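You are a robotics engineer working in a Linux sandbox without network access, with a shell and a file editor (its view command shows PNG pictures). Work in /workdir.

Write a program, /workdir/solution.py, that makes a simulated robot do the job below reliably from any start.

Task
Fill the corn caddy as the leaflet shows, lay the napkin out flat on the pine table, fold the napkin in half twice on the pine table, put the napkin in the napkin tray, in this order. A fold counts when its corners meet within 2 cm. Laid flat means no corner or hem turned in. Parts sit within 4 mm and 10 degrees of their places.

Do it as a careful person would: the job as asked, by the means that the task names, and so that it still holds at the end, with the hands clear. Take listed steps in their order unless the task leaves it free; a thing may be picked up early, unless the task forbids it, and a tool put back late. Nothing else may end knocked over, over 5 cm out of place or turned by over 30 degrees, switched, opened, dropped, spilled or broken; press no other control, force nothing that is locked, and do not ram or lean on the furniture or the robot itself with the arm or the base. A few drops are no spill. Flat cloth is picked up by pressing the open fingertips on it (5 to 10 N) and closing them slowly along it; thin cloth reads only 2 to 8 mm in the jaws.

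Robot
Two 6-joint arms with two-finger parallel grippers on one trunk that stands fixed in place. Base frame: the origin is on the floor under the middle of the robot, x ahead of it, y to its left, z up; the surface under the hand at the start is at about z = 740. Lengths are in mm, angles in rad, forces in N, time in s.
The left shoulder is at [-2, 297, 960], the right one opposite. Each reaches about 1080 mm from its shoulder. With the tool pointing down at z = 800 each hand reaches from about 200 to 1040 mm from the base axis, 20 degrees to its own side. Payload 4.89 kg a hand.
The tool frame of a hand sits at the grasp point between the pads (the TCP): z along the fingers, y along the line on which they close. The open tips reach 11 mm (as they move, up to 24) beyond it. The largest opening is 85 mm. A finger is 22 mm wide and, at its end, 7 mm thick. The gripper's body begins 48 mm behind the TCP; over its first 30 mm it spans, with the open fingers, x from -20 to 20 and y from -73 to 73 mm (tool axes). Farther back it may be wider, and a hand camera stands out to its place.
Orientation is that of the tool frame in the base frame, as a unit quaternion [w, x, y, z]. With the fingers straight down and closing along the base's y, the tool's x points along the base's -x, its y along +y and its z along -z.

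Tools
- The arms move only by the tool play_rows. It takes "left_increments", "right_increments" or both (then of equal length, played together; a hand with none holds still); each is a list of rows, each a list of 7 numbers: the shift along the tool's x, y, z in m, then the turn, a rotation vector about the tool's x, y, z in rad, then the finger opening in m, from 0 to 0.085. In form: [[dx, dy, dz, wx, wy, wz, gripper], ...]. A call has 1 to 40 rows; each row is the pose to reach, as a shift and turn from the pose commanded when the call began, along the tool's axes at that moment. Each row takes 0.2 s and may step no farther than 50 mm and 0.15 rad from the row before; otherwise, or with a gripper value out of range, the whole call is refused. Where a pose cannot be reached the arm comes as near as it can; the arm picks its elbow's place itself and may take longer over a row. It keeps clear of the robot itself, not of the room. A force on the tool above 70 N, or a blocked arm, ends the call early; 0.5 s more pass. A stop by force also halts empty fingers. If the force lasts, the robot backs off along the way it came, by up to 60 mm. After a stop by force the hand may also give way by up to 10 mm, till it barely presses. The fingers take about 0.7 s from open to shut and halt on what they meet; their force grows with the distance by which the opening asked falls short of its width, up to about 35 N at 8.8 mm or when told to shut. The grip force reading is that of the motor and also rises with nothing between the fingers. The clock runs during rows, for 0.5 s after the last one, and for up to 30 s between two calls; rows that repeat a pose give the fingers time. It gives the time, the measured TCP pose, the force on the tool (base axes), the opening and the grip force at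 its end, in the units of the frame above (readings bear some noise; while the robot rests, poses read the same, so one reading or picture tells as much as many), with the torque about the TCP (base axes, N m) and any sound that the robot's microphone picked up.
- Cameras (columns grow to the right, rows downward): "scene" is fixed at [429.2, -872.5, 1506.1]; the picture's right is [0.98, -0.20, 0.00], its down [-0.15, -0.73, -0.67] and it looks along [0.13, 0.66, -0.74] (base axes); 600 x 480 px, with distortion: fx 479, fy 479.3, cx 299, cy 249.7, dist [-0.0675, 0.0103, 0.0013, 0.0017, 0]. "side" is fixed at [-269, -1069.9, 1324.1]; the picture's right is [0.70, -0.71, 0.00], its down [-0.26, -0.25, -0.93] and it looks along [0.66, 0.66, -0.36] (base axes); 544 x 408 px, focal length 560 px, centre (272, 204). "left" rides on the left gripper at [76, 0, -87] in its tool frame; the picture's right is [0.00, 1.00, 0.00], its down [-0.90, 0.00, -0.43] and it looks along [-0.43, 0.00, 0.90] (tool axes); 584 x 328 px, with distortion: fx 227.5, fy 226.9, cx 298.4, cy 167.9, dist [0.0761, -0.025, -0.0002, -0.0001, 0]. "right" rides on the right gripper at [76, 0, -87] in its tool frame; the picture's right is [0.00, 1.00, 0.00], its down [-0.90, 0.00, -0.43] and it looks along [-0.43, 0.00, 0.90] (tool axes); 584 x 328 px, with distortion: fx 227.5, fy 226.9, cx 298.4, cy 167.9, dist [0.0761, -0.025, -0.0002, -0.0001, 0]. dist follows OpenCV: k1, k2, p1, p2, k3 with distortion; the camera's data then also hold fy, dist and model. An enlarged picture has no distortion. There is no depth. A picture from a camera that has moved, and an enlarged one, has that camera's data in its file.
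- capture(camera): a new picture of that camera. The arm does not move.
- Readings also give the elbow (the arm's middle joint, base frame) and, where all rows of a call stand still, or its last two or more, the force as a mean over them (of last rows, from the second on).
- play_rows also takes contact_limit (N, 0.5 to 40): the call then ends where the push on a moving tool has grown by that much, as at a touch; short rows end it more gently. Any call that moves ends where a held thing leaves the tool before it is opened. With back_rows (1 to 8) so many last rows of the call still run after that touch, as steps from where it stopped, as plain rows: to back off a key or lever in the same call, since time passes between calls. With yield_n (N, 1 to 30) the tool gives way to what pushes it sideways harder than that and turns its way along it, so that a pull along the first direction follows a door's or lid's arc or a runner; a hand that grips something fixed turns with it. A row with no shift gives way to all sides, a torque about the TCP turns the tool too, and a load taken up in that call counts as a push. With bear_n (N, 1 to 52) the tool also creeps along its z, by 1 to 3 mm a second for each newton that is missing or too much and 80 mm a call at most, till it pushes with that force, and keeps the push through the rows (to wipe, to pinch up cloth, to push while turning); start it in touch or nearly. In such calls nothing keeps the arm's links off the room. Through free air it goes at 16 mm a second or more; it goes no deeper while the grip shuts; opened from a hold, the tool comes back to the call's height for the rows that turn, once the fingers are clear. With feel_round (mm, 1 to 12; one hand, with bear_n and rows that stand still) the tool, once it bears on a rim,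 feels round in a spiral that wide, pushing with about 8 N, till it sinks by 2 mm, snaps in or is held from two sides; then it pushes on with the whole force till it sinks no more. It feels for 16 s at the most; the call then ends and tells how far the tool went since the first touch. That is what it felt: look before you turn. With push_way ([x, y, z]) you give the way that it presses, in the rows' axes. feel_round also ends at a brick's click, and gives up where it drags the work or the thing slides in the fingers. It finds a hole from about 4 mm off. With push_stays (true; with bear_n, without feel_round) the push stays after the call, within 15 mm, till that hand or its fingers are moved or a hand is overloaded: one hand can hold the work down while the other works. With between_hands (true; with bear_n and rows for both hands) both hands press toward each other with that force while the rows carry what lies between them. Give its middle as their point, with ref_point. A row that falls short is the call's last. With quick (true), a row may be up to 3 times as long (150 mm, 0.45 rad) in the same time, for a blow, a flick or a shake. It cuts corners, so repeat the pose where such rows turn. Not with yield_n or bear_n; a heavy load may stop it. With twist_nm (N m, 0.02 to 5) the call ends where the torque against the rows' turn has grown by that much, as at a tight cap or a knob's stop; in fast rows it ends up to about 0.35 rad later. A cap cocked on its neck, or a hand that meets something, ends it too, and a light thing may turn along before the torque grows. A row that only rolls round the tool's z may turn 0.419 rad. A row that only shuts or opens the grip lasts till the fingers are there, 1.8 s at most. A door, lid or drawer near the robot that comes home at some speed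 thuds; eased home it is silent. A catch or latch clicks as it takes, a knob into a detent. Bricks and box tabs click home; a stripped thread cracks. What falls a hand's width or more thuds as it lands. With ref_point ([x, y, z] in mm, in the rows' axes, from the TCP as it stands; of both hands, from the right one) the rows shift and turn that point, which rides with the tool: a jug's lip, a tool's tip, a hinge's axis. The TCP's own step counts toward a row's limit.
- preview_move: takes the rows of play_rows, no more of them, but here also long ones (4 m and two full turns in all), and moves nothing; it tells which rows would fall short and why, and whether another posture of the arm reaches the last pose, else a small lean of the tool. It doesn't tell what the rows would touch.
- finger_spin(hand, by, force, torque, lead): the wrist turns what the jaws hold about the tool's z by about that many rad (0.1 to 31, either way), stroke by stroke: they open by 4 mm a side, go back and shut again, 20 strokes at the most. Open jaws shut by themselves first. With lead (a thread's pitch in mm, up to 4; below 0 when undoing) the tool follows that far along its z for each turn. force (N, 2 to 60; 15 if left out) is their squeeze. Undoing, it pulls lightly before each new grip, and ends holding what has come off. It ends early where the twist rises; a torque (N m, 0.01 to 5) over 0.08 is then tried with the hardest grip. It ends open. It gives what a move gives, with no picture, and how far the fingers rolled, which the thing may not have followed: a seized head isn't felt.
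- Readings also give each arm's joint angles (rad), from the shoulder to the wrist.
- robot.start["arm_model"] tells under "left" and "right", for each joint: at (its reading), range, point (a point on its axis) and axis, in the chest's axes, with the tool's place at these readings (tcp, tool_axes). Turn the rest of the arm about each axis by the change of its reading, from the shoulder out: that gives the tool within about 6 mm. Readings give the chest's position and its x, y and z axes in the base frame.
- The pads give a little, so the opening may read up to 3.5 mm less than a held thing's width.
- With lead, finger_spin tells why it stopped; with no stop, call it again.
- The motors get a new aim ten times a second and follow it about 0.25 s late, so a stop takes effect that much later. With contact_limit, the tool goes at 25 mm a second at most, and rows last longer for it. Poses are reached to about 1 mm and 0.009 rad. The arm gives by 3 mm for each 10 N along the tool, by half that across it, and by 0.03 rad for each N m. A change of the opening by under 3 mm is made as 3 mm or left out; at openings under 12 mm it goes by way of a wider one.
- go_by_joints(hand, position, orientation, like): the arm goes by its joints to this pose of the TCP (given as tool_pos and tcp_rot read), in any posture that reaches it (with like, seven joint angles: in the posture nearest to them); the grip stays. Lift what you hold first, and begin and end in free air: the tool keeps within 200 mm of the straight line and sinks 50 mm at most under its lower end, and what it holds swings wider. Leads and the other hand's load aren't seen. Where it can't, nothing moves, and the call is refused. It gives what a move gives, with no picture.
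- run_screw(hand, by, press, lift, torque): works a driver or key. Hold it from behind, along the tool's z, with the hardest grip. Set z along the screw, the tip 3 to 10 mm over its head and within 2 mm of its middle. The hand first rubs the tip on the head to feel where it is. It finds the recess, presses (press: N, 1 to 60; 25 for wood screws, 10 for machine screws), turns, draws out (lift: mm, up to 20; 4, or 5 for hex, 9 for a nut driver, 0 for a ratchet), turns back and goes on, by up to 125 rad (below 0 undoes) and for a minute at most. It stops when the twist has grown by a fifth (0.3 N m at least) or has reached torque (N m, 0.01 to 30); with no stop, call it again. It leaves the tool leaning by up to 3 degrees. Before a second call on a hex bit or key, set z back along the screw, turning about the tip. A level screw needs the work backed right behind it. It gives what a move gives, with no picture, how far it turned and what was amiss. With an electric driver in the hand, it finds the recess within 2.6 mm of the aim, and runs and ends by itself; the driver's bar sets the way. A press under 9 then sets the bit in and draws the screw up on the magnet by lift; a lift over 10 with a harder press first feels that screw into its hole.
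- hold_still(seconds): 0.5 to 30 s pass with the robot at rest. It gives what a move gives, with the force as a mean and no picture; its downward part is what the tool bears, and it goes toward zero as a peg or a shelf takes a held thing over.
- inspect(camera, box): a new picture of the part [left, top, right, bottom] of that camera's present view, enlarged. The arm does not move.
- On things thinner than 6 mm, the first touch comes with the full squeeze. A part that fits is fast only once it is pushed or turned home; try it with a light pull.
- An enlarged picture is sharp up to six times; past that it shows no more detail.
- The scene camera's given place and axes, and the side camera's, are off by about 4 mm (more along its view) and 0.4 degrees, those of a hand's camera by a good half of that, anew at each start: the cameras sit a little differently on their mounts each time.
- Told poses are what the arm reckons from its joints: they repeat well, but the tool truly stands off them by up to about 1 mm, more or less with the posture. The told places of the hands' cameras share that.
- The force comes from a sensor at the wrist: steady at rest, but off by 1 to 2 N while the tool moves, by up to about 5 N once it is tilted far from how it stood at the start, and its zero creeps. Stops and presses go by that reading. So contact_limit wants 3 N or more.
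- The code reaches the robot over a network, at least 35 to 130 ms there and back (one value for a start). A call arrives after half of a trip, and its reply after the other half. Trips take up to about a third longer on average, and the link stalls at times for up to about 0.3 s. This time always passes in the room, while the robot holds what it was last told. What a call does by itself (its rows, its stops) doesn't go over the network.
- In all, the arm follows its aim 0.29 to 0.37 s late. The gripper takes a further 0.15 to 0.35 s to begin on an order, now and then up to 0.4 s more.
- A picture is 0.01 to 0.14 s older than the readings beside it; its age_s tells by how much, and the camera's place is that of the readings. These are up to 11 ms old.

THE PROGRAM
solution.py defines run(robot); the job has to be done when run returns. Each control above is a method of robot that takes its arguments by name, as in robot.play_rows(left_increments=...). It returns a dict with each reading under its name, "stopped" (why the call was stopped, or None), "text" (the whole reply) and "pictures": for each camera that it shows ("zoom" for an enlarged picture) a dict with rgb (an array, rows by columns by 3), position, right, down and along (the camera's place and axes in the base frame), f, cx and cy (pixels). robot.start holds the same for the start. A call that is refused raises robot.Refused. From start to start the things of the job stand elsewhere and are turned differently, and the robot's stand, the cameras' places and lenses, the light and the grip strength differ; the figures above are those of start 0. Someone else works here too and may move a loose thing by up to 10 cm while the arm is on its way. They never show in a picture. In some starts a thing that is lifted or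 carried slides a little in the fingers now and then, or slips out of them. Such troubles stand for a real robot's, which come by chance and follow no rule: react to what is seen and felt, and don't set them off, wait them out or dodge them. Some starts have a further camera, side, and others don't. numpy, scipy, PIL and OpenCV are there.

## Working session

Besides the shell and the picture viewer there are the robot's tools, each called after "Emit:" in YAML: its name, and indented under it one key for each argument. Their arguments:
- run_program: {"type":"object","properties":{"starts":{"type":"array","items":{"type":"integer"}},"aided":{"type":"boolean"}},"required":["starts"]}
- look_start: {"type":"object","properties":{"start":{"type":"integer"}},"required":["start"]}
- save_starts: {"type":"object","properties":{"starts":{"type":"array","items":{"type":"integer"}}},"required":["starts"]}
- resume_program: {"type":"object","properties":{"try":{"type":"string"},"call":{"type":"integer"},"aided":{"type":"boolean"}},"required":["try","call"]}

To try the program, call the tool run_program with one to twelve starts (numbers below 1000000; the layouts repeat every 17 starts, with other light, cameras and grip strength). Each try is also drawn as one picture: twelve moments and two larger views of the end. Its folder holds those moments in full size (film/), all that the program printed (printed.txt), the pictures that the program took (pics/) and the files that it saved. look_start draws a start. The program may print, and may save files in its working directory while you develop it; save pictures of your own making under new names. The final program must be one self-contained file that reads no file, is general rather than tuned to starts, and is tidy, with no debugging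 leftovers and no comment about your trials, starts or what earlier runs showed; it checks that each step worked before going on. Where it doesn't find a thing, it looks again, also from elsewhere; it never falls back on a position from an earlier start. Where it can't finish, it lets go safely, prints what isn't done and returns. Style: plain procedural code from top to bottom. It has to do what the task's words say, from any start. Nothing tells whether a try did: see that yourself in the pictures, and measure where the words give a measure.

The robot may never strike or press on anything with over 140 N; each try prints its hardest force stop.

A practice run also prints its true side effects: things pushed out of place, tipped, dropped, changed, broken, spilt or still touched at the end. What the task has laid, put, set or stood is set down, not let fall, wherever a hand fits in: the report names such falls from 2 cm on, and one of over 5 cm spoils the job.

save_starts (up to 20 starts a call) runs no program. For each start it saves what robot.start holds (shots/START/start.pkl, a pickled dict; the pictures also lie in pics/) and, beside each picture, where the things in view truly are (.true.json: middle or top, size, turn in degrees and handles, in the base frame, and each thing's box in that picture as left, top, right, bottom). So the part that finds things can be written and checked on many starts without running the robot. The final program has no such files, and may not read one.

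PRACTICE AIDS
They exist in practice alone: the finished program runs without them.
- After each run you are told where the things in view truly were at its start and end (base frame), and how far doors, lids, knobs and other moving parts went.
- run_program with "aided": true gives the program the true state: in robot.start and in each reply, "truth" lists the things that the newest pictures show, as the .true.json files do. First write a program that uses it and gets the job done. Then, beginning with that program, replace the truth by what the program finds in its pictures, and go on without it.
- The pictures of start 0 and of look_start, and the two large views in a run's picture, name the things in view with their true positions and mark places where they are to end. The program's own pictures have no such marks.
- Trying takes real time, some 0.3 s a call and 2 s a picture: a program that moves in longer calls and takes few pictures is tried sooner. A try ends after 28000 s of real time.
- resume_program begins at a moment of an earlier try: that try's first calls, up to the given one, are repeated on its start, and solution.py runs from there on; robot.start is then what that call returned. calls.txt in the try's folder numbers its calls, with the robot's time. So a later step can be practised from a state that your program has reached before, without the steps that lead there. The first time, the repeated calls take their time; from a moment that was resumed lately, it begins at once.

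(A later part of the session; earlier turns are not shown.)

Emit:
run_program:
  starts: [0,2,3,6,7,8,10,11,12,13,14,16]
  aided: true

```text
start 0: the program ran to its end; ended at 170 s after 61 calls; force stops 0; side effects: none; picture: runs/017_start0/film.png
truly, at the start (base frame, mm): corn caddy middle [457.0, -394.0, 756.0], turned -80.0 degrees; salt shaker middle [637.0, -401.0, 784.0], turned -165.0 degrees; chili shaker middle [744.0, -370.0, 772.0], turned 136.0 degrees; lavender shaker middle [703.0, -433.0, 784.0], turned -21.0 degrees; butter cup middle [595.0, -543.0, 760.0], turned -45.0 degrees; butter cup lid middle [684.0, -265.0, 764.0], turned 136.0 degrees; corn holder middle [783.0, -440.0, 749.0], turned 35.0 degrees; corn holder middle [624.0, -292.0, 761.0], turned 129.0 degrees; napkin middle [598.0, -34.0, 761.0], its own corners [[598.0, -128.0, 741.0], [509.0, -51.0, 741.0], [674.0, 66.0, 742.0], [656.0, -24.0, 777.0]], 22% lying open; pine table top [748.0, -240.0, 740.0], turned 90.0 degrees; napkin tray top [516.0, 309.0, 746.0], turned -96.0 degrees; seasoning board middle [643.0, -370.0, 758.0], turned -90.0 degrees; napkin tray middle [516.0, 309.0, 755.0], turned -96.0 degrees
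truly, at the end (base frame, mm): corn caddy middle [457.0, -394.0, 756.0], turned -80.0 degrees; salt shaker middle [637.0, -401.0, 784.0], turned -165.0 degrees; chili shaker middle [744.0, -370.0, 772.0], turned 136.0 degrees; lavender shaker middle [703.0, -433.0, 784.0], turned -21.0 degrees; butter cup middle [595.0, -543.0, 760.0], turned -45.0 degrees; butter cup lid middle [684.0, -265.0, 764.0], turned 136.0 degrees; corn holder middle [783.0, -440.0, 749.0], turned 35.0 degrees; corn holder middle [624.0, -292.0, 761.0], turned 129.0 degrees; napkin middle [525.0, 292.0, 753.0], its own corners [[618.0, 302.0, 778.0], [608.0, 285.0, 748.0], [608.0, 382.0, 750.0], [607.0, 366.0, 751.0]], 27% lying open; pine table top [748.0, -240.0, 740.0], turned 90.0 degrees; napkin tray top [516.0, 309.0, 746.0], turned -96.0 degrees; seasoning board middle [643.0, -370.0, 758.0], turned -90.0 degrees; napkin tray middle [516.0, 309.0, 755.0], turned -96.0 degrees; caddy leaflet middle [983.0, -308.0, 873.0], turned -92.0 degrees

start 2: the program ran to its end; ended at 131 s after 48 calls; force stops 0; side effects: none; picture: runs/017_start2/film.png
truly, at the start (base frame, mm): corn caddy middle [462.0, -391.0, 756.0], turned -82.0 degrees; salt shaker middle [621.0, -593.0, 772.0], turned 46.0 degrees; chili shaker middle [593.0, -480.0, 784.0], turned 62.0 degrees; lavender shaker middle [707.0, -560.0, 772.0], turned 18.0 degrees; butter cup middle [605.0, -403.0, 772.0], turned 66.0 degrees; butter cup lid middle [683.0, -328.0, 764.0], turned -88.0 degrees; corn holder middle [699.0, -492.0, 761.0], turned 121.0 degrees; corn holder middle [553.0, -552.0, 749.0], turned -88.0 degrees; napkin middle [646.0, -129.0, 761.0], its own corners [[636.0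, -254.0, 741.0], [584.0, -163.0, 741.0], [700.0, -27.0, 742.0], [650.0, -105.0, 784.0]], 22% lying open; pine table top [748.0, -290.0, 740.0], turned 90.0 degrees; napkin tray top [514.0, 229.0, 746.0], turned -94.0 degrees; seasoning board middle [643.0, -420.0, 758.0], turned -90.0 degrees; napkin tray middle [514.0, 229.0, 755.0], turned -94.0 degrees
truly, at the end (base frame, mm): corn caddy middle [462.0, -391.0, 756.0], turned -82.0 degrees; salt shaker middle [621.0, -593.0, 772.0], turned 46.0 degrees; chili shaker middle [593.0, -480.0, 784.0], turned 62.0 degrees; lavender shaker middle [707.0, -560.0, 772.0], turned 18.0 degrees; butter cup middle [605.0, -403.0, 772.0], turned 66.0 degrees; butter cup lid middle [683.0, -328.0, 764.0], turned -88.0 degrees; corn holder middle [699.0, -492.0, 761.0], turned 121.0 degrees; corn holder middle [553.0, -552.0, 749.0], turned -88.0 degrees; napkin middle [556.0, -135.0, 748.0], its own corners [[623.0, -19.0, 741.0], [680.0, -163.0, 743.0], [621.0, -74.0, 744.0], [623.0, -31.0, 741.0]], 31% lying open; pine table top [748.0, -290.0, 740.0], turned 90.0 degrees; napkin tray top [514.0, 229.0, 746.0], turned -94.0 degrees; napkin tray middle [514.0, 229.0, 755.0], turned -94.0 degrees

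start 3: the program ran to its end; ended at 116 s after 37 calls; force stops 0; side effects: none; picture: runs/017_start3/film.png
truly, at the start (base frame, mm): corn caddy middle [456.0, -397.0, 756.0], turned -91.0 degrees; salt shaker middle [674.0, -576.0, 757.0], turned 177.0 degrees; chili shaker middle [750.0, -474.0, 772.0], turned -11.0 degrees; lavender shaker middle [596.0, -561.0, 772.0], turned 15.0 degrees; butter cup middle [702.0, -383.0, 772.0], turned 4.0 degrees; butter cup lid middle [598.0, -371.0, 764.0], turned -93.0 degrees; corn holder middle [666.0, -323.0, 761.0], turned 38.0 degrees; corn holder middle [633.0, -320.0, 761.0], turned -23.0 degrees; napkin middle [586.0, -90.0, 761.0], its own corners [[578.0, -178.0, 741.0], [508.0, -97.0, 741.0], [652.0, 10.0, 741.0], [605.0, -73.0, 793.0]], 22% lying open; pine table top [748.0, -290.0, 740.0], turned 90.0 degrees; napkin tray top [521.0, 263.0, 746.0], turned -92.0 degrees; napkin tray middle [521.0, 263.0, 755.0], turned -92.0 degrees; seasoning board middle [632.0, -408.0, 758.0], turned -93.0 degrees
truly, at the end (base frame, mm): corn caddy middle [456.0, -397.0, 756.0], turned -91.0 degrees; salt shaker middle [674.0, -576.0, 757.0], turned 177.0 degrees; chili shaker middle [750.0, -474.0, 772.0], turned -11.0 degrees; lavender shaker middle [596.0, -561.0, 772.0], turned 15.0 degrees; butter cup middle [702.0, -383.0, 772.0], turned 4.0 degrees; butter cup lid middle [598.0, -371.0, 764.0], turned -93.0 degrees; corn holder middle [666.0, -323.0, 761.0], turned 38.0 degrees; corn holder middle [633.0, -320.0, 761.0], turned -23.0 degrees; napkin middle [613.0, -96.0, 742.0], its own corners [[445.0, -269.0, 744.0], [448.0, 63.0, 753.0], [748.0, 59.0, 747.0], [765.0,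 -253.0, 743.0]], 89% lying open; pine table top [748.0, -290.0, 740.0], turned 90.0 degrees; napkin tray top [521.0, 263.0, 746.0], turned -92.0 degrees; napkin tray middle [521.0, 263.0, 755.0], turned -92.0 degrees

start 6: the program ran to its end; ended at 145 s after 53 calls; force stops 0; side effects: none; picture: runs/017_start6/film.png
truly, at the start (base frame, mm): corn caddy middle [451.0, -397.0, 756.0], turned -90.0 degrees; salt shaker middle [656.0, -258.0, 784.0], turned -19.0 degrees; chili shaker middle [723.0, -317.0, 772.0], turned 26.0 degrees; lavender shaker middle [750.0, -404.0, 772.0], turned -144.0 degrees; butter cup middle [662.0, -544.0, 760.0], turned 94.0 degrees; butter cup lid middle [593.0, -319.0, 764.0], turned -93.0 degrees; corn holder middle [586.0, -385.0, 761.0], turned 107.0 degrees; corn holder middle [671.0, -318.0, 761.0], turned -155.0 degrees; napkin middle [597.0, -68.0, 762.0], its own corners [[567.0, -167.0, 741.0], [513.0, -74.0, 741.0], [678.0, -2.0, 745.0], [604.0, -77.0, 802.0]], 22% lying open; pine table top [748.0, -240.0, 740.0], turned 90.0 degrees; napkin tray top [507.0, 288.0, 746.0], turned -81.0 degrees; seasoning board middle [628.0, -357.0, 758.0], turned -93.0 degrees; napkin tray middle [507.0, 288.0, 755.0], turned -81.0 degrees
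truly, at the end (base frame, mm): corn caddy middle [451.0, -397.0, 756.0], turned -90.0 degrees; salt shaker middle [656.0, -258.0, 784.0], turned -19.0 degrees; chili shaker middle [723.0, -317.0, 772.0], turned 26.0 degrees; lavender shaker middle [750.0, -404.0, 772.0], turned -144.0 degrees; butter cup middle [662.0, -544.0, 760.0], turned 94.0 degrees; butter cup lid middle [593.0, -319.0, 764.0], turned -93.0 degrees; corn holder middle [586.0, -385.0, 761.0], turned 107.0 degrees; corn holder middle [671.0, -318.0, 761.0], turned -155.0 degrees; napkin middle [603.0, -70.0, 754.0], its own corners [[642.0, -3.0, 741.0], [801.0, -49.0, 741.0], [568.0, -71.0, 754.0], [435.0, -132.0, 743.0]], 43% lying open; pine table top [748.0, -240.0, 740.0], turned 90.0 degrees; napkin tray top [507.0, 288.0, 746.0], turned -81.0 degrees; napkin tray middle [507.0, 288.0, 755.0], turned -81.0 degrees

start 7: the program ran to its end; ended at 150 s after 53 calls; force stops 0; side effects: none; picture: runs/017_start7/film.png
truly, at the start (base frame, mm): corn caddy middle [497.0, -351.0, 756.0], turned -95.0 degrees; salt shaker middle [735.0, -291.0, 784.0], turned -165.0 degrees; chili shaker middle [582.0, -479.0, 757.0], turned -91.0 degrees; lavender shaker middle [813.0, -413.0, 772.0], turned -62.0 degrees; butter cup middle [657.0, -406.0, 772.0], turned -90.0 degrees; butter cup lid middle [657.0, -334.0, 764.0], turned -90.0 degrees; corn holder middle [685.0, -537.0, 749.0], turned 82.0 degrees; corn holder middle [787.0, -295.0, 749.0], turned -23.0 degrees; napkin middle [669.0, -66.0, 761.0], its own corners [[677.0, -168.0, 741.0], [585.0, -100.0, 741.0], [731.0, 40.0, 741.0], [752.0, -67.0, 747.0]], 23% lying open; pine table top [798.0, -240.0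, 740.0], turned 90.0 degrees; napkin tray top [552.0, 272.0, 746.0], turned -95.0 degrees; napkin tray middle [552.0, 272.0, 755.0], turned -95.0 degrees; seasoning board middle [693.0, -370.0, 758.0], turned -90.0 degrees
truly, at the end (base frame, mm): corn caddy middle [497.0, -351.0, 756.0], turned -95.0 degrees; salt shaker middle [735.0, -291.0, 784.0], turned -165.0 degrees; chili shaker middle [582.0, -479.0, 757.0], turned -91.0 degrees; lavender shaker middle [813.0, -413.0, 772.0], turned -62.0 degrees; butter cup middle [657.0, -406.0, 772.0], turned -90.0 degrees; butter cup lid middle [657.0, -334.0, 764.0], turned -90.0 degrees; corn holder middle [685.0, -537.0, 749.0], turned 82.0 degrees; corn holder middle [787.0, -295.0, 749.0], turned -23.0 degrees; napkin middle [578.0, -53.0, 742.0], its own corners [[751.0, 127.0, 741.0], [743.0, -222.0, 751.0], [428.0, -220.0, 741.0], [427.0, 107.0, 741.0]], 91% lying open; pine table top [798.0, -240.0, 740.0], turned 90.0 degrees; napkin tray top [552.0, 272.0, 746.0], turned -95.0 degrees; napkin tray middle [552.0, 272.0, 755.0], turned -95.0 degrees

start 8: the program ran to its end; ended at 152 s after 57 calls; force stops 0; side effects: none; picture: runs/017_start8/film.png
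truly, at the start (base frame, mm): corn caddy middle [472.0, -400.0, 756.0], turned -92.0 degrees; salt shaker middle [608.0, -372.0, 784.0], turned -64.0 degrees; chili shaker middle [602.0, -594.0, 757.0], turned -179.0 degrees; lavender shaker middle [754.0, -399.0, 772.0], turned 116.0 degrees; butter cup middle [607.0, -456.0, 772.0], turned -90.0 degrees; butter cup lid middle [719.0, -579.0, 752.0], turned 63.0 degrees; corn holder middle [667.0, -368.0, 761.0], turned 153.0 degrees; corn holder middle [744.0, -470.0, 749.0], turned 127.0 degrees; napkin middle [567.0, -50.0, 760.0], its own corners [[557.0, -134.0, 741.0], [492.0, -54.0, 741.0], [646.0, 49.0, 742.0], [585.0, -38.0, 793.0]], 23% lying open; pine table top [748.0, -290.0, 740.0], turned 90.0 degrees; napkin tray top [535.0, 238.0, 746.0], turned -67.0 degrees; seasoning board middle [643.0, -420.0, 758.0], turned -90.0 degrees; napkin tray middle [535.0, 238.0, 755.0], turned -67.0 degrees
truly, at the end (base frame, mm): corn caddy middle [472.0, -400.0, 756.0], turned -92.0 degrees; salt shaker middle [608.0, -372.0, 784.0], turned -64.0 degrees; chili shaker middle [602.0, -594.0, 757.0], turned -179.0 degrees; lavender shaker middle [754.0, -399.0, 772.0], turned 116.0 degrees; butter cup middle [607.0, -456.0, 772.0], turned -90.0 degrees; butter cup lid middle [719.0, -579.0, 752.0], turned 63.0 degrees; corn holder middle [667.0, -368.0, 761.0], turned 153.0 degrees; corn holder middle [744.0, -470.0, 749.0], turned 127.0 degrees; napkin middle [651.0, -102.0, 743.0], its own corners [[473.0, -269.0, 749.0], [497.0, 70.0, 750.0], [812.0, 68.0, 742.0], [803.0, -275.0, 741.0]], 91% lying open; pine table top [748.0, -290.0, 740.0], turned 90.0 degrees; napkin tray top [535.0, 238.0, 746.0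], turned -67.0 degrees; napkin tray middle [535.0, 238.0, 755.0], turned -67.0 degrees

start 10: the program ran to its end; ended at 121 s after 47 calls; force stops 1, the hardest at 70 N; side effects: none; picture: runs/017_start10/film.png
truly, at the start (base frame, mm): corn caddy middle [369.0, -424.0, 756.0], turned -89.0 degrees; salt shaker middle [605.0, -366.0, 784.0], turned 150.0 degrees; chili shaker middle [678.0, -463.0, 772.0], turned -117.0 degrees; lavender shaker middle [599.0, -581.0, 757.0], turned 6.0 degrees; butter cup middle [552.0, -458.0, 772.0], turned 149.0 degrees; butter cup lid middle [502.0, -385.0, 764.0], turned -84.0 degrees; corn holder middle [462.0, -602.0, 749.0], turned 146.0 degrees; corn holder middle [563.0, -562.0, 749.0], turned 127.0 degrees; napkin middle [580.0, -84.0, 763.0], its own corners [[577.0, -181.0, 741.0], [503.0, -107.0, 741.0], [643.0, 3.0, 741.0], [589.0, -79.0, 803.0]], 22% lying open; pine table top [648.0, -290.0, 740.0], turned 90.0 degrees; napkin tray top [435.0, 234.0, 746.0], turned -71.0 degrees; seasoning board middle [542.0, -417.0, 758.0], turned -84.0 degrees; napkin tray middle [435.0, 234.0, 755.0], turned -71.0 degrees
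truly, at the end (base frame, mm): corn caddy middle [369.0, -424.0, 756.0], turned -89.0 degrees; salt shaker middle [612.0, -368.0, 784.0], turned 149.0 degrees; chili shaker middle [678.0, -463.0, 772.0], turned -117.0 degrees; lavender shaker middle [599.0, -581.0, 757.0], turned 6.0 degrees; butter cup middle [556.0, -458.0, 772.0], turned 147.0 degrees; butter cup lid middle [509.0, -383.0, 764.0], turned -86.0 degrees; corn holder middle [462.0, -602.0, 749.0], turned 146.0 degrees; corn holder middle [563.0, -562.0, 749.0], turned 127.0 degrees; napkin middle [419.0, -96.0, 742.0], its own corners [[311.0, -285.0, 741.0], [282.0, 25.0, 741.0], [569.0, 94.0, 741.0], [600.0, -248.0, 741.0]], 86% lying open; pine table top [648.0, -290.0, 740.0], turned 90.0 degrees; napkin tray top [435.0, 234.0, 746.0], turned -71.0 degrees; napkin tray middle [435.0, 234.0, 755.0], turned -71.0 degrees

start 11: the program ran to its end; ended at 131 s after 43 calls; force stops 0; side effects: none; picture: runs/017_start11/film.png
truly, at the start (base frame, mm): corn caddy middle [318.0, -331.0, 756.0], turned -94.0 degrees; salt shaker middle [531.0, -254.0, 784.0], turned -120.0 degrees; chili shaker middle [612.0, -430.0, 757.0], turned 89.0 degrees; lavender shaker middle [621.0, -239.0, 772.0], turned -121.0 degrees; butter cup middle [464.0, -509.0, 760.0], turned 149.0 degrees; butter cup lid middle [447.0, -366.0, 764.0], turned -73.0 degrees; corn holder middle [664.0, -298.0, 749.0], turned 21.0 degrees; corn holder middle [520.0, -413.0, 761.0], turned -135.0 degrees; napkin middle [439.0, 38.0, 761.0], its own corners [[450.0, -60.0, 741.0], [362.0, 9.0, 741.0], [498.0, 124.0, 741.0], [488.0, 30.0, 796.0]], 24% lying open; pine table top [598.0, -190.0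, 740.0], turned 90.0 degrees; napkin tray top [349.0, 335.0, 746.0], turned -83.0 degrees; seasoning board middle [491.0, -327.0, 758.0], turned -92.0 degrees; caddy leaflet middle [808.0, -222.0, 873.0], turned -86.0 degrees; blue t-shirt middle [588.0, -816.0, 768.0], its own corners (two of the hem, then the upper outer ends) [[525.0, -798.0, 742.0], [554.0, -885.0, 742.0], [584.0, -912.0, 741.0], [544.0, -733.0, 741.0]], the middle of its top edge [688.0, -837.0, 742.0], 20% lying open
truly, at the end (base frame, mm): corn caddy middle [318.0, -331.0, 756.0], turned -94.0 degrees; salt shaker middle [531.0, -254.0, 784.0], turned -120.0 degrees; chili shaker middle [612.0, -430.0, 757.0], turned 89.0 degrees; lavender shaker middle [621.0, -239.0, 772.0], turned -121.0 degrees; butter cup middle [464.0, -509.0, 760.0], turned 149.0 degrees; butter cup lid middle [447.0, -366.0, 764.0], turned -73.0 degrees; corn holder middle [664.0, -298.0, 749.0], turned 21.0 degrees; corn holder middle [520.0, -413.0, 761.0], turned -135.0 degrees; napkin middle [377.0, 10.0, 743.0], its own corners [[527.0, 184.0, 746.0], [539.0, -155.0, 752.0], [241.0, -159.0, 741.0], [249.0, 138.0, 745.0]], 83% lying open; pine table top [598.0, -190.0, 740.0], turned 90.0 degrees; napkin tray top [349.0, 335.0, 746.0], turned -83.0 degrees; napkin tray middle [349.0, 335.0, 755.0], turned -83.0 degrees

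start 12: the program ran to its end; ended at 146 s after 57 calls; force stops 0; side effects: none; picture: runs/017_start12/film.png
truly, at the start (base frame, mm): corn caddy middle [443.0, -436.0, 756.0], turned -91.0 degrees; salt shaker middle [755.0, -520.0, 772.0], turned -110.0 degrees; chili shaker middle [747.0, -326.0, 772.0], turned -155.0 degrees; lavender shaker middle [649.0, -314.0, 784.0], turned 10.0 degrees; butter cup middle [673.0, -515.0, 772.0], turned 60.0 degrees; butter cup lid middle [759.0, -394.0, 752.0], turned -75.0 degrees; corn holder middle [549.0, -490.0, 749.0], turned -2.0 degrees; corn holder middle [703.0, -448.0, 761.0], turned 104.0 degrees; napkin middle [639.0, -51.0, 761.0], its own corners [[621.0, -141.0, 741.0], [557.0, -45.0, 741.0], [719.0, 14.0, 741.0], [663.0, -45.0, 782.0]], 22% lying open; pine table top [748.0, -290.0, 740.0], turned 90.0 degrees; napkin tray top [537.0, 252.0, 746.0], turned -90.0 degrees; seasoning board middle [643.0, -420.0, 758.0], turned -90.0 degrees; napkin tray middle [537.0, 252.0, 755.0], turned -90.0 degrees
truly, at the end (base frame, mm): corn caddy middle [443.0, -436.0, 756.0], turned -91.0 degrees; salt shaker middle [755.0, -520.0, 772.0], turned -110.0 degrees; chili shaker middle [747.0, -326.0, 772.0], turned -155.0 degrees; lavender shaker middle [649.0, -314.0, 784.0], turned 10.0 degrees; butter cup middle [673.0, -515.0, 772.0], turned 60.0 degrees; butter cup lid middle [759.0, -394.0, 752.0], turned -75.0 degrees; corn holder middle [549.0, -490.0, 749.0], turned -2.0 degrees; corn holder middle [703.0, -448.0, 761.0], turned 104.0 degrees; napkin middle [527.0, -82.0, 742.0], its own corners [[402.0, -262.0, 741.0], [359.0, 71.0, 742.0], [697.0, 95.0, 741.0],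 [696.0, -255.0, 750.0]], 91% lying open; pine table top [748.0, -290.0, 740.0], turned 90.0 degrees; napkin tray top [537.0, 252.0, 746.0], turned -90.0 degrees; napkin tray middle [537.0, 252.0, 755.0], turned -90.0 degrees

start 13: the program ran to its end; ended at 104 s after 40 calls; force stops 0; side effects: none; picture: runs/017_start13/film.png
truly, at the start (base frame, mm): corn caddy middle [356.0, -407.0, 756.0], turned -84.0 degrees; salt shaker middle [560.0, -371.0, 784.0], turned -120.0 degrees; chili shaker middle [591.0, -501.0, 784.0], turned 148.0 degrees; lavender shaker middle [504.0, -457.0, 784.0], turned 128.0 degrees; butter cup middle [673.0, -355.0, 760.0], turned 153.0 degrees; butter cup lid middle [656.0, -441.0, 752.0], turned -14.0 degrees; corn holder middle [547.0, -555.0, 749.0], turned 71.0 degrees; corn holder middle [485.0, -355.0, 761.0], turned -56.0 degrees; napkin middle [518.0, -53.0, 762.0], its own corners [[496.0, -134.0, 741.0], [435.0, -51.0, 741.0], [605.0, 16.0, 741.0], [528.0, -65.0, 801.0]], 22% lying open; pine table top [648.0, -290.0, 740.0], turned 90.0 degrees; napkin tray top [436.0, 259.0, 746.0], turned -90.0 degrees; seasoning board middle [527.0, -409.0, 758.0], turned -91.0 degrees; napkin tray middle [436.0, 259.0, 755.0], turned -90.0 degrees
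truly, at the end (base frame, mm): corn caddy middle [356.0, -407.0, 756.0], turned -84.0 degrees; salt shaker middle [560.0, -371.0, 784.0], turned -120.0 degrees; chili shaker middle [591.0, -501.0, 784.0], turned 148.0 degrees; lavender shaker middle [504.0, -457.0, 784.0], turned 128.0 degrees; butter cup middle [673.0, -355.0, 760.0], turned 153.0 degrees; butter cup lid middle [656.0, -441.0, 752.0], turned -14.0 degrees; corn holder middle [547.0, -555.0, 749.0], turned 71.0 degrees; corn holder middle [485.0, -355.0, 761.0], turned -56.0 degrees; napkin middle [446.0, -86.0, 750.0], its own corners [[544.0, -37.0, 741.0], [510.0, -60.0, 740.0], [506.0, -10.0, 749.0], [507.0, 13.0, 741.0]], 27% lying open; pine table top [648.0, -290.0, 740.0], turned 90.0 degrees; napkin tray top [436.0, 259.0, 746.0], turned -90.0 degrees; napkin tray middle [436.0, 259.0, 755.0], turned -90.0 degrees

start 14: the program ran to its end; ended at 133 s after 49 calls; force stops 1, the hardest at 70 N; side effects: none; picture: runs/017_start14/film.png
truly, at the start (base frame, mm): corn caddy middle [348.0, -305.0, 756.0], turned -85.0 degrees; salt shaker middle [538.0, -462.0, 772.0], turned -68.0 degrees; chili shaker middle [674.0, -233.0, 772.0], turned 150.0 degrees; lavender shaker middle [495.0, -272.0, 784.0], turned 7.0 degrees; butter cup middle [564.0, -353.0, 772.0], turned 122.0 degrees; butter cup lid middle [678.0, -393.0, 752.0], turned 172.0 degrees; corn holder middle [597.0, -267.0, 761.0], turned -16.0 degrees; corn holder middle [460.0, -381.0, 751.0], turned 16.0 degrees; napkin middle [558.0, 48.0, 759.0], its own corners [[532.0, -73.0, 741.0], [474.0, 31.0, 741.0], [631.0, 128.0, 741.0], [570.0, 65.0, 791.0]], 23% lying open; pine table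 top [648.0, -190.0, 740.0], turned 90.0 degrees; napkin tray top [388.0, 362.0, 746.0], turned -88.0 degrees; seasoning board middle [551.0, -317.0, 758.0], turned -92.0 degrees; caddy leaflet middle [868.0, -239.0, 873.0], turned -90.0 degrees; napkin tray middle [388.0, 362.0, 755.0], turned -88.0 degrees
truly, at the end (base frame, mm): corn caddy middle [348.0, -305.0, 756.0], turned -85.0 degrees; salt shaker middle [538.0, -462.0, 772.0], turned -68.0 degrees; chili shaker middle [674.0, -233.0, 772.0], turned 150.0 degrees; lavender shaker middle [495.0, -272.0, 784.0], turned 7.0 degrees; butter cup middle [564.0, -353.0, 772.0], turned 122.0 degrees; butter cup lid middle [678.0, -393.0, 752.0], turned 172.0 degrees; corn holder middle [597.0, -267.0, 761.0], turned -16.0 degrees; corn holder middle [460.0, -381.0, 751.0], turned 16.0 degrees; napkin middle [384.0, 358.0, 750.0], its own corners [[297.0, 440.0, 747.0], [293.0, 430.0, 748.0], [311.0, 450.0, 747.0], [292.0, 429.0, 747.0]], 26% lying open; pine table top [648.0, -190.0, 740.0], turned 90.0 degrees; napkin tray top [388.0, 362.0, 746.0], turned -88.0 degrees; seasoning board middle [551.0, -317.0, 758.0], turned -92.0 degrees; napkin tray middle [388.0, 362.0, 755.0], turned -88.0 degrees; caddy leaflet middle [868.0, -239.0, 873.0], turned -90.0 degrees

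start 16: the program ran to its end; ended at 126 s after 46 calls; force stops 0; side effects: none; picture: runs/017_start16/film.png
truly, at the start (base frame, mm): corn caddy middle [394.0, -413.0, 756.0], turned -86.0 degrees; salt shaker middle [685.0, -452.0, 772.0], turned -47.0 degrees; chili shaker middle [535.0, -577.0, 772.0], turned -37.0 degrees; lavender shaker middle [566.0, -461.0, 784.0], turned 82.0 degrees; butter cup middle [720.0, -371.0, 760.0], turned 39.0 degrees; butter cup lid middle [535.0, -362.0, 764.0], turned 133.0 degrees; corn holder middle [627.0, -307.0, 761.0], turned -101.0 degrees; corn holder middle [610.0, -452.0, 761.0], turned -175.0 degrees; napkin middle [498.0, -70.0, 762.0], its own corners [[470.0, -162.0, 741.0], [439.0, -85.0, 741.0], [588.0, -22.0, 742.0], [530.0, -66.0, 787.0]], 22% lying open; pine table top [698.0, -290.0, 740.0], turned 90.0 degrees; napkin tray top [442.0, 249.0, 746.0], turned -85.0 degrees; seasoning board middle [593.0, -417.0, 758.0], turned -92.0 degrees; napkin tray middle [442.0, 249.0, 755.0], turned -85.0 degrees
truly, at the end (base frame, mm): corn caddy middle [394.0, -413.0, 756.0], turned -86.0 degrees; salt shaker middle [685.0, -452.0, 772.0], turned -47.0 degrees; chili shaker middle [535.0, -577.0, 772.0], turned -37.0 degrees; lavender shaker middle [566.0, -461.0, 784.0], turned 82.0 degrees; butter cup middle [720.0, -371.0, 760.0], turned 39.0 degrees; butter cup lid middle [535.0, -362.0, 764.0], turned 133.0 degrees; corn holder middle [627.0, -307.0, 761.0], turned -101.0 degrees; corn holder middle [610.0, -452.0, 761.0], turned -175.0 degrees; napkin middle [506.0, -113.0, 750.0], its own corners [[509.0, -59.0, 745.0], [519.0, -19.0, 744.0], [576.0, -4.0, 741.0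], [635.0, -139.0, 741.0]], 30% lying open; pine table top [698.0, -290.0, 740.0], turned 90.0 degrees; napkin tray top [442.0, 249.0, 746.0], turned -85.0 degrees; napkin tray middle [442.0, 249.0, 755.0], turned -85.0 degrees
```

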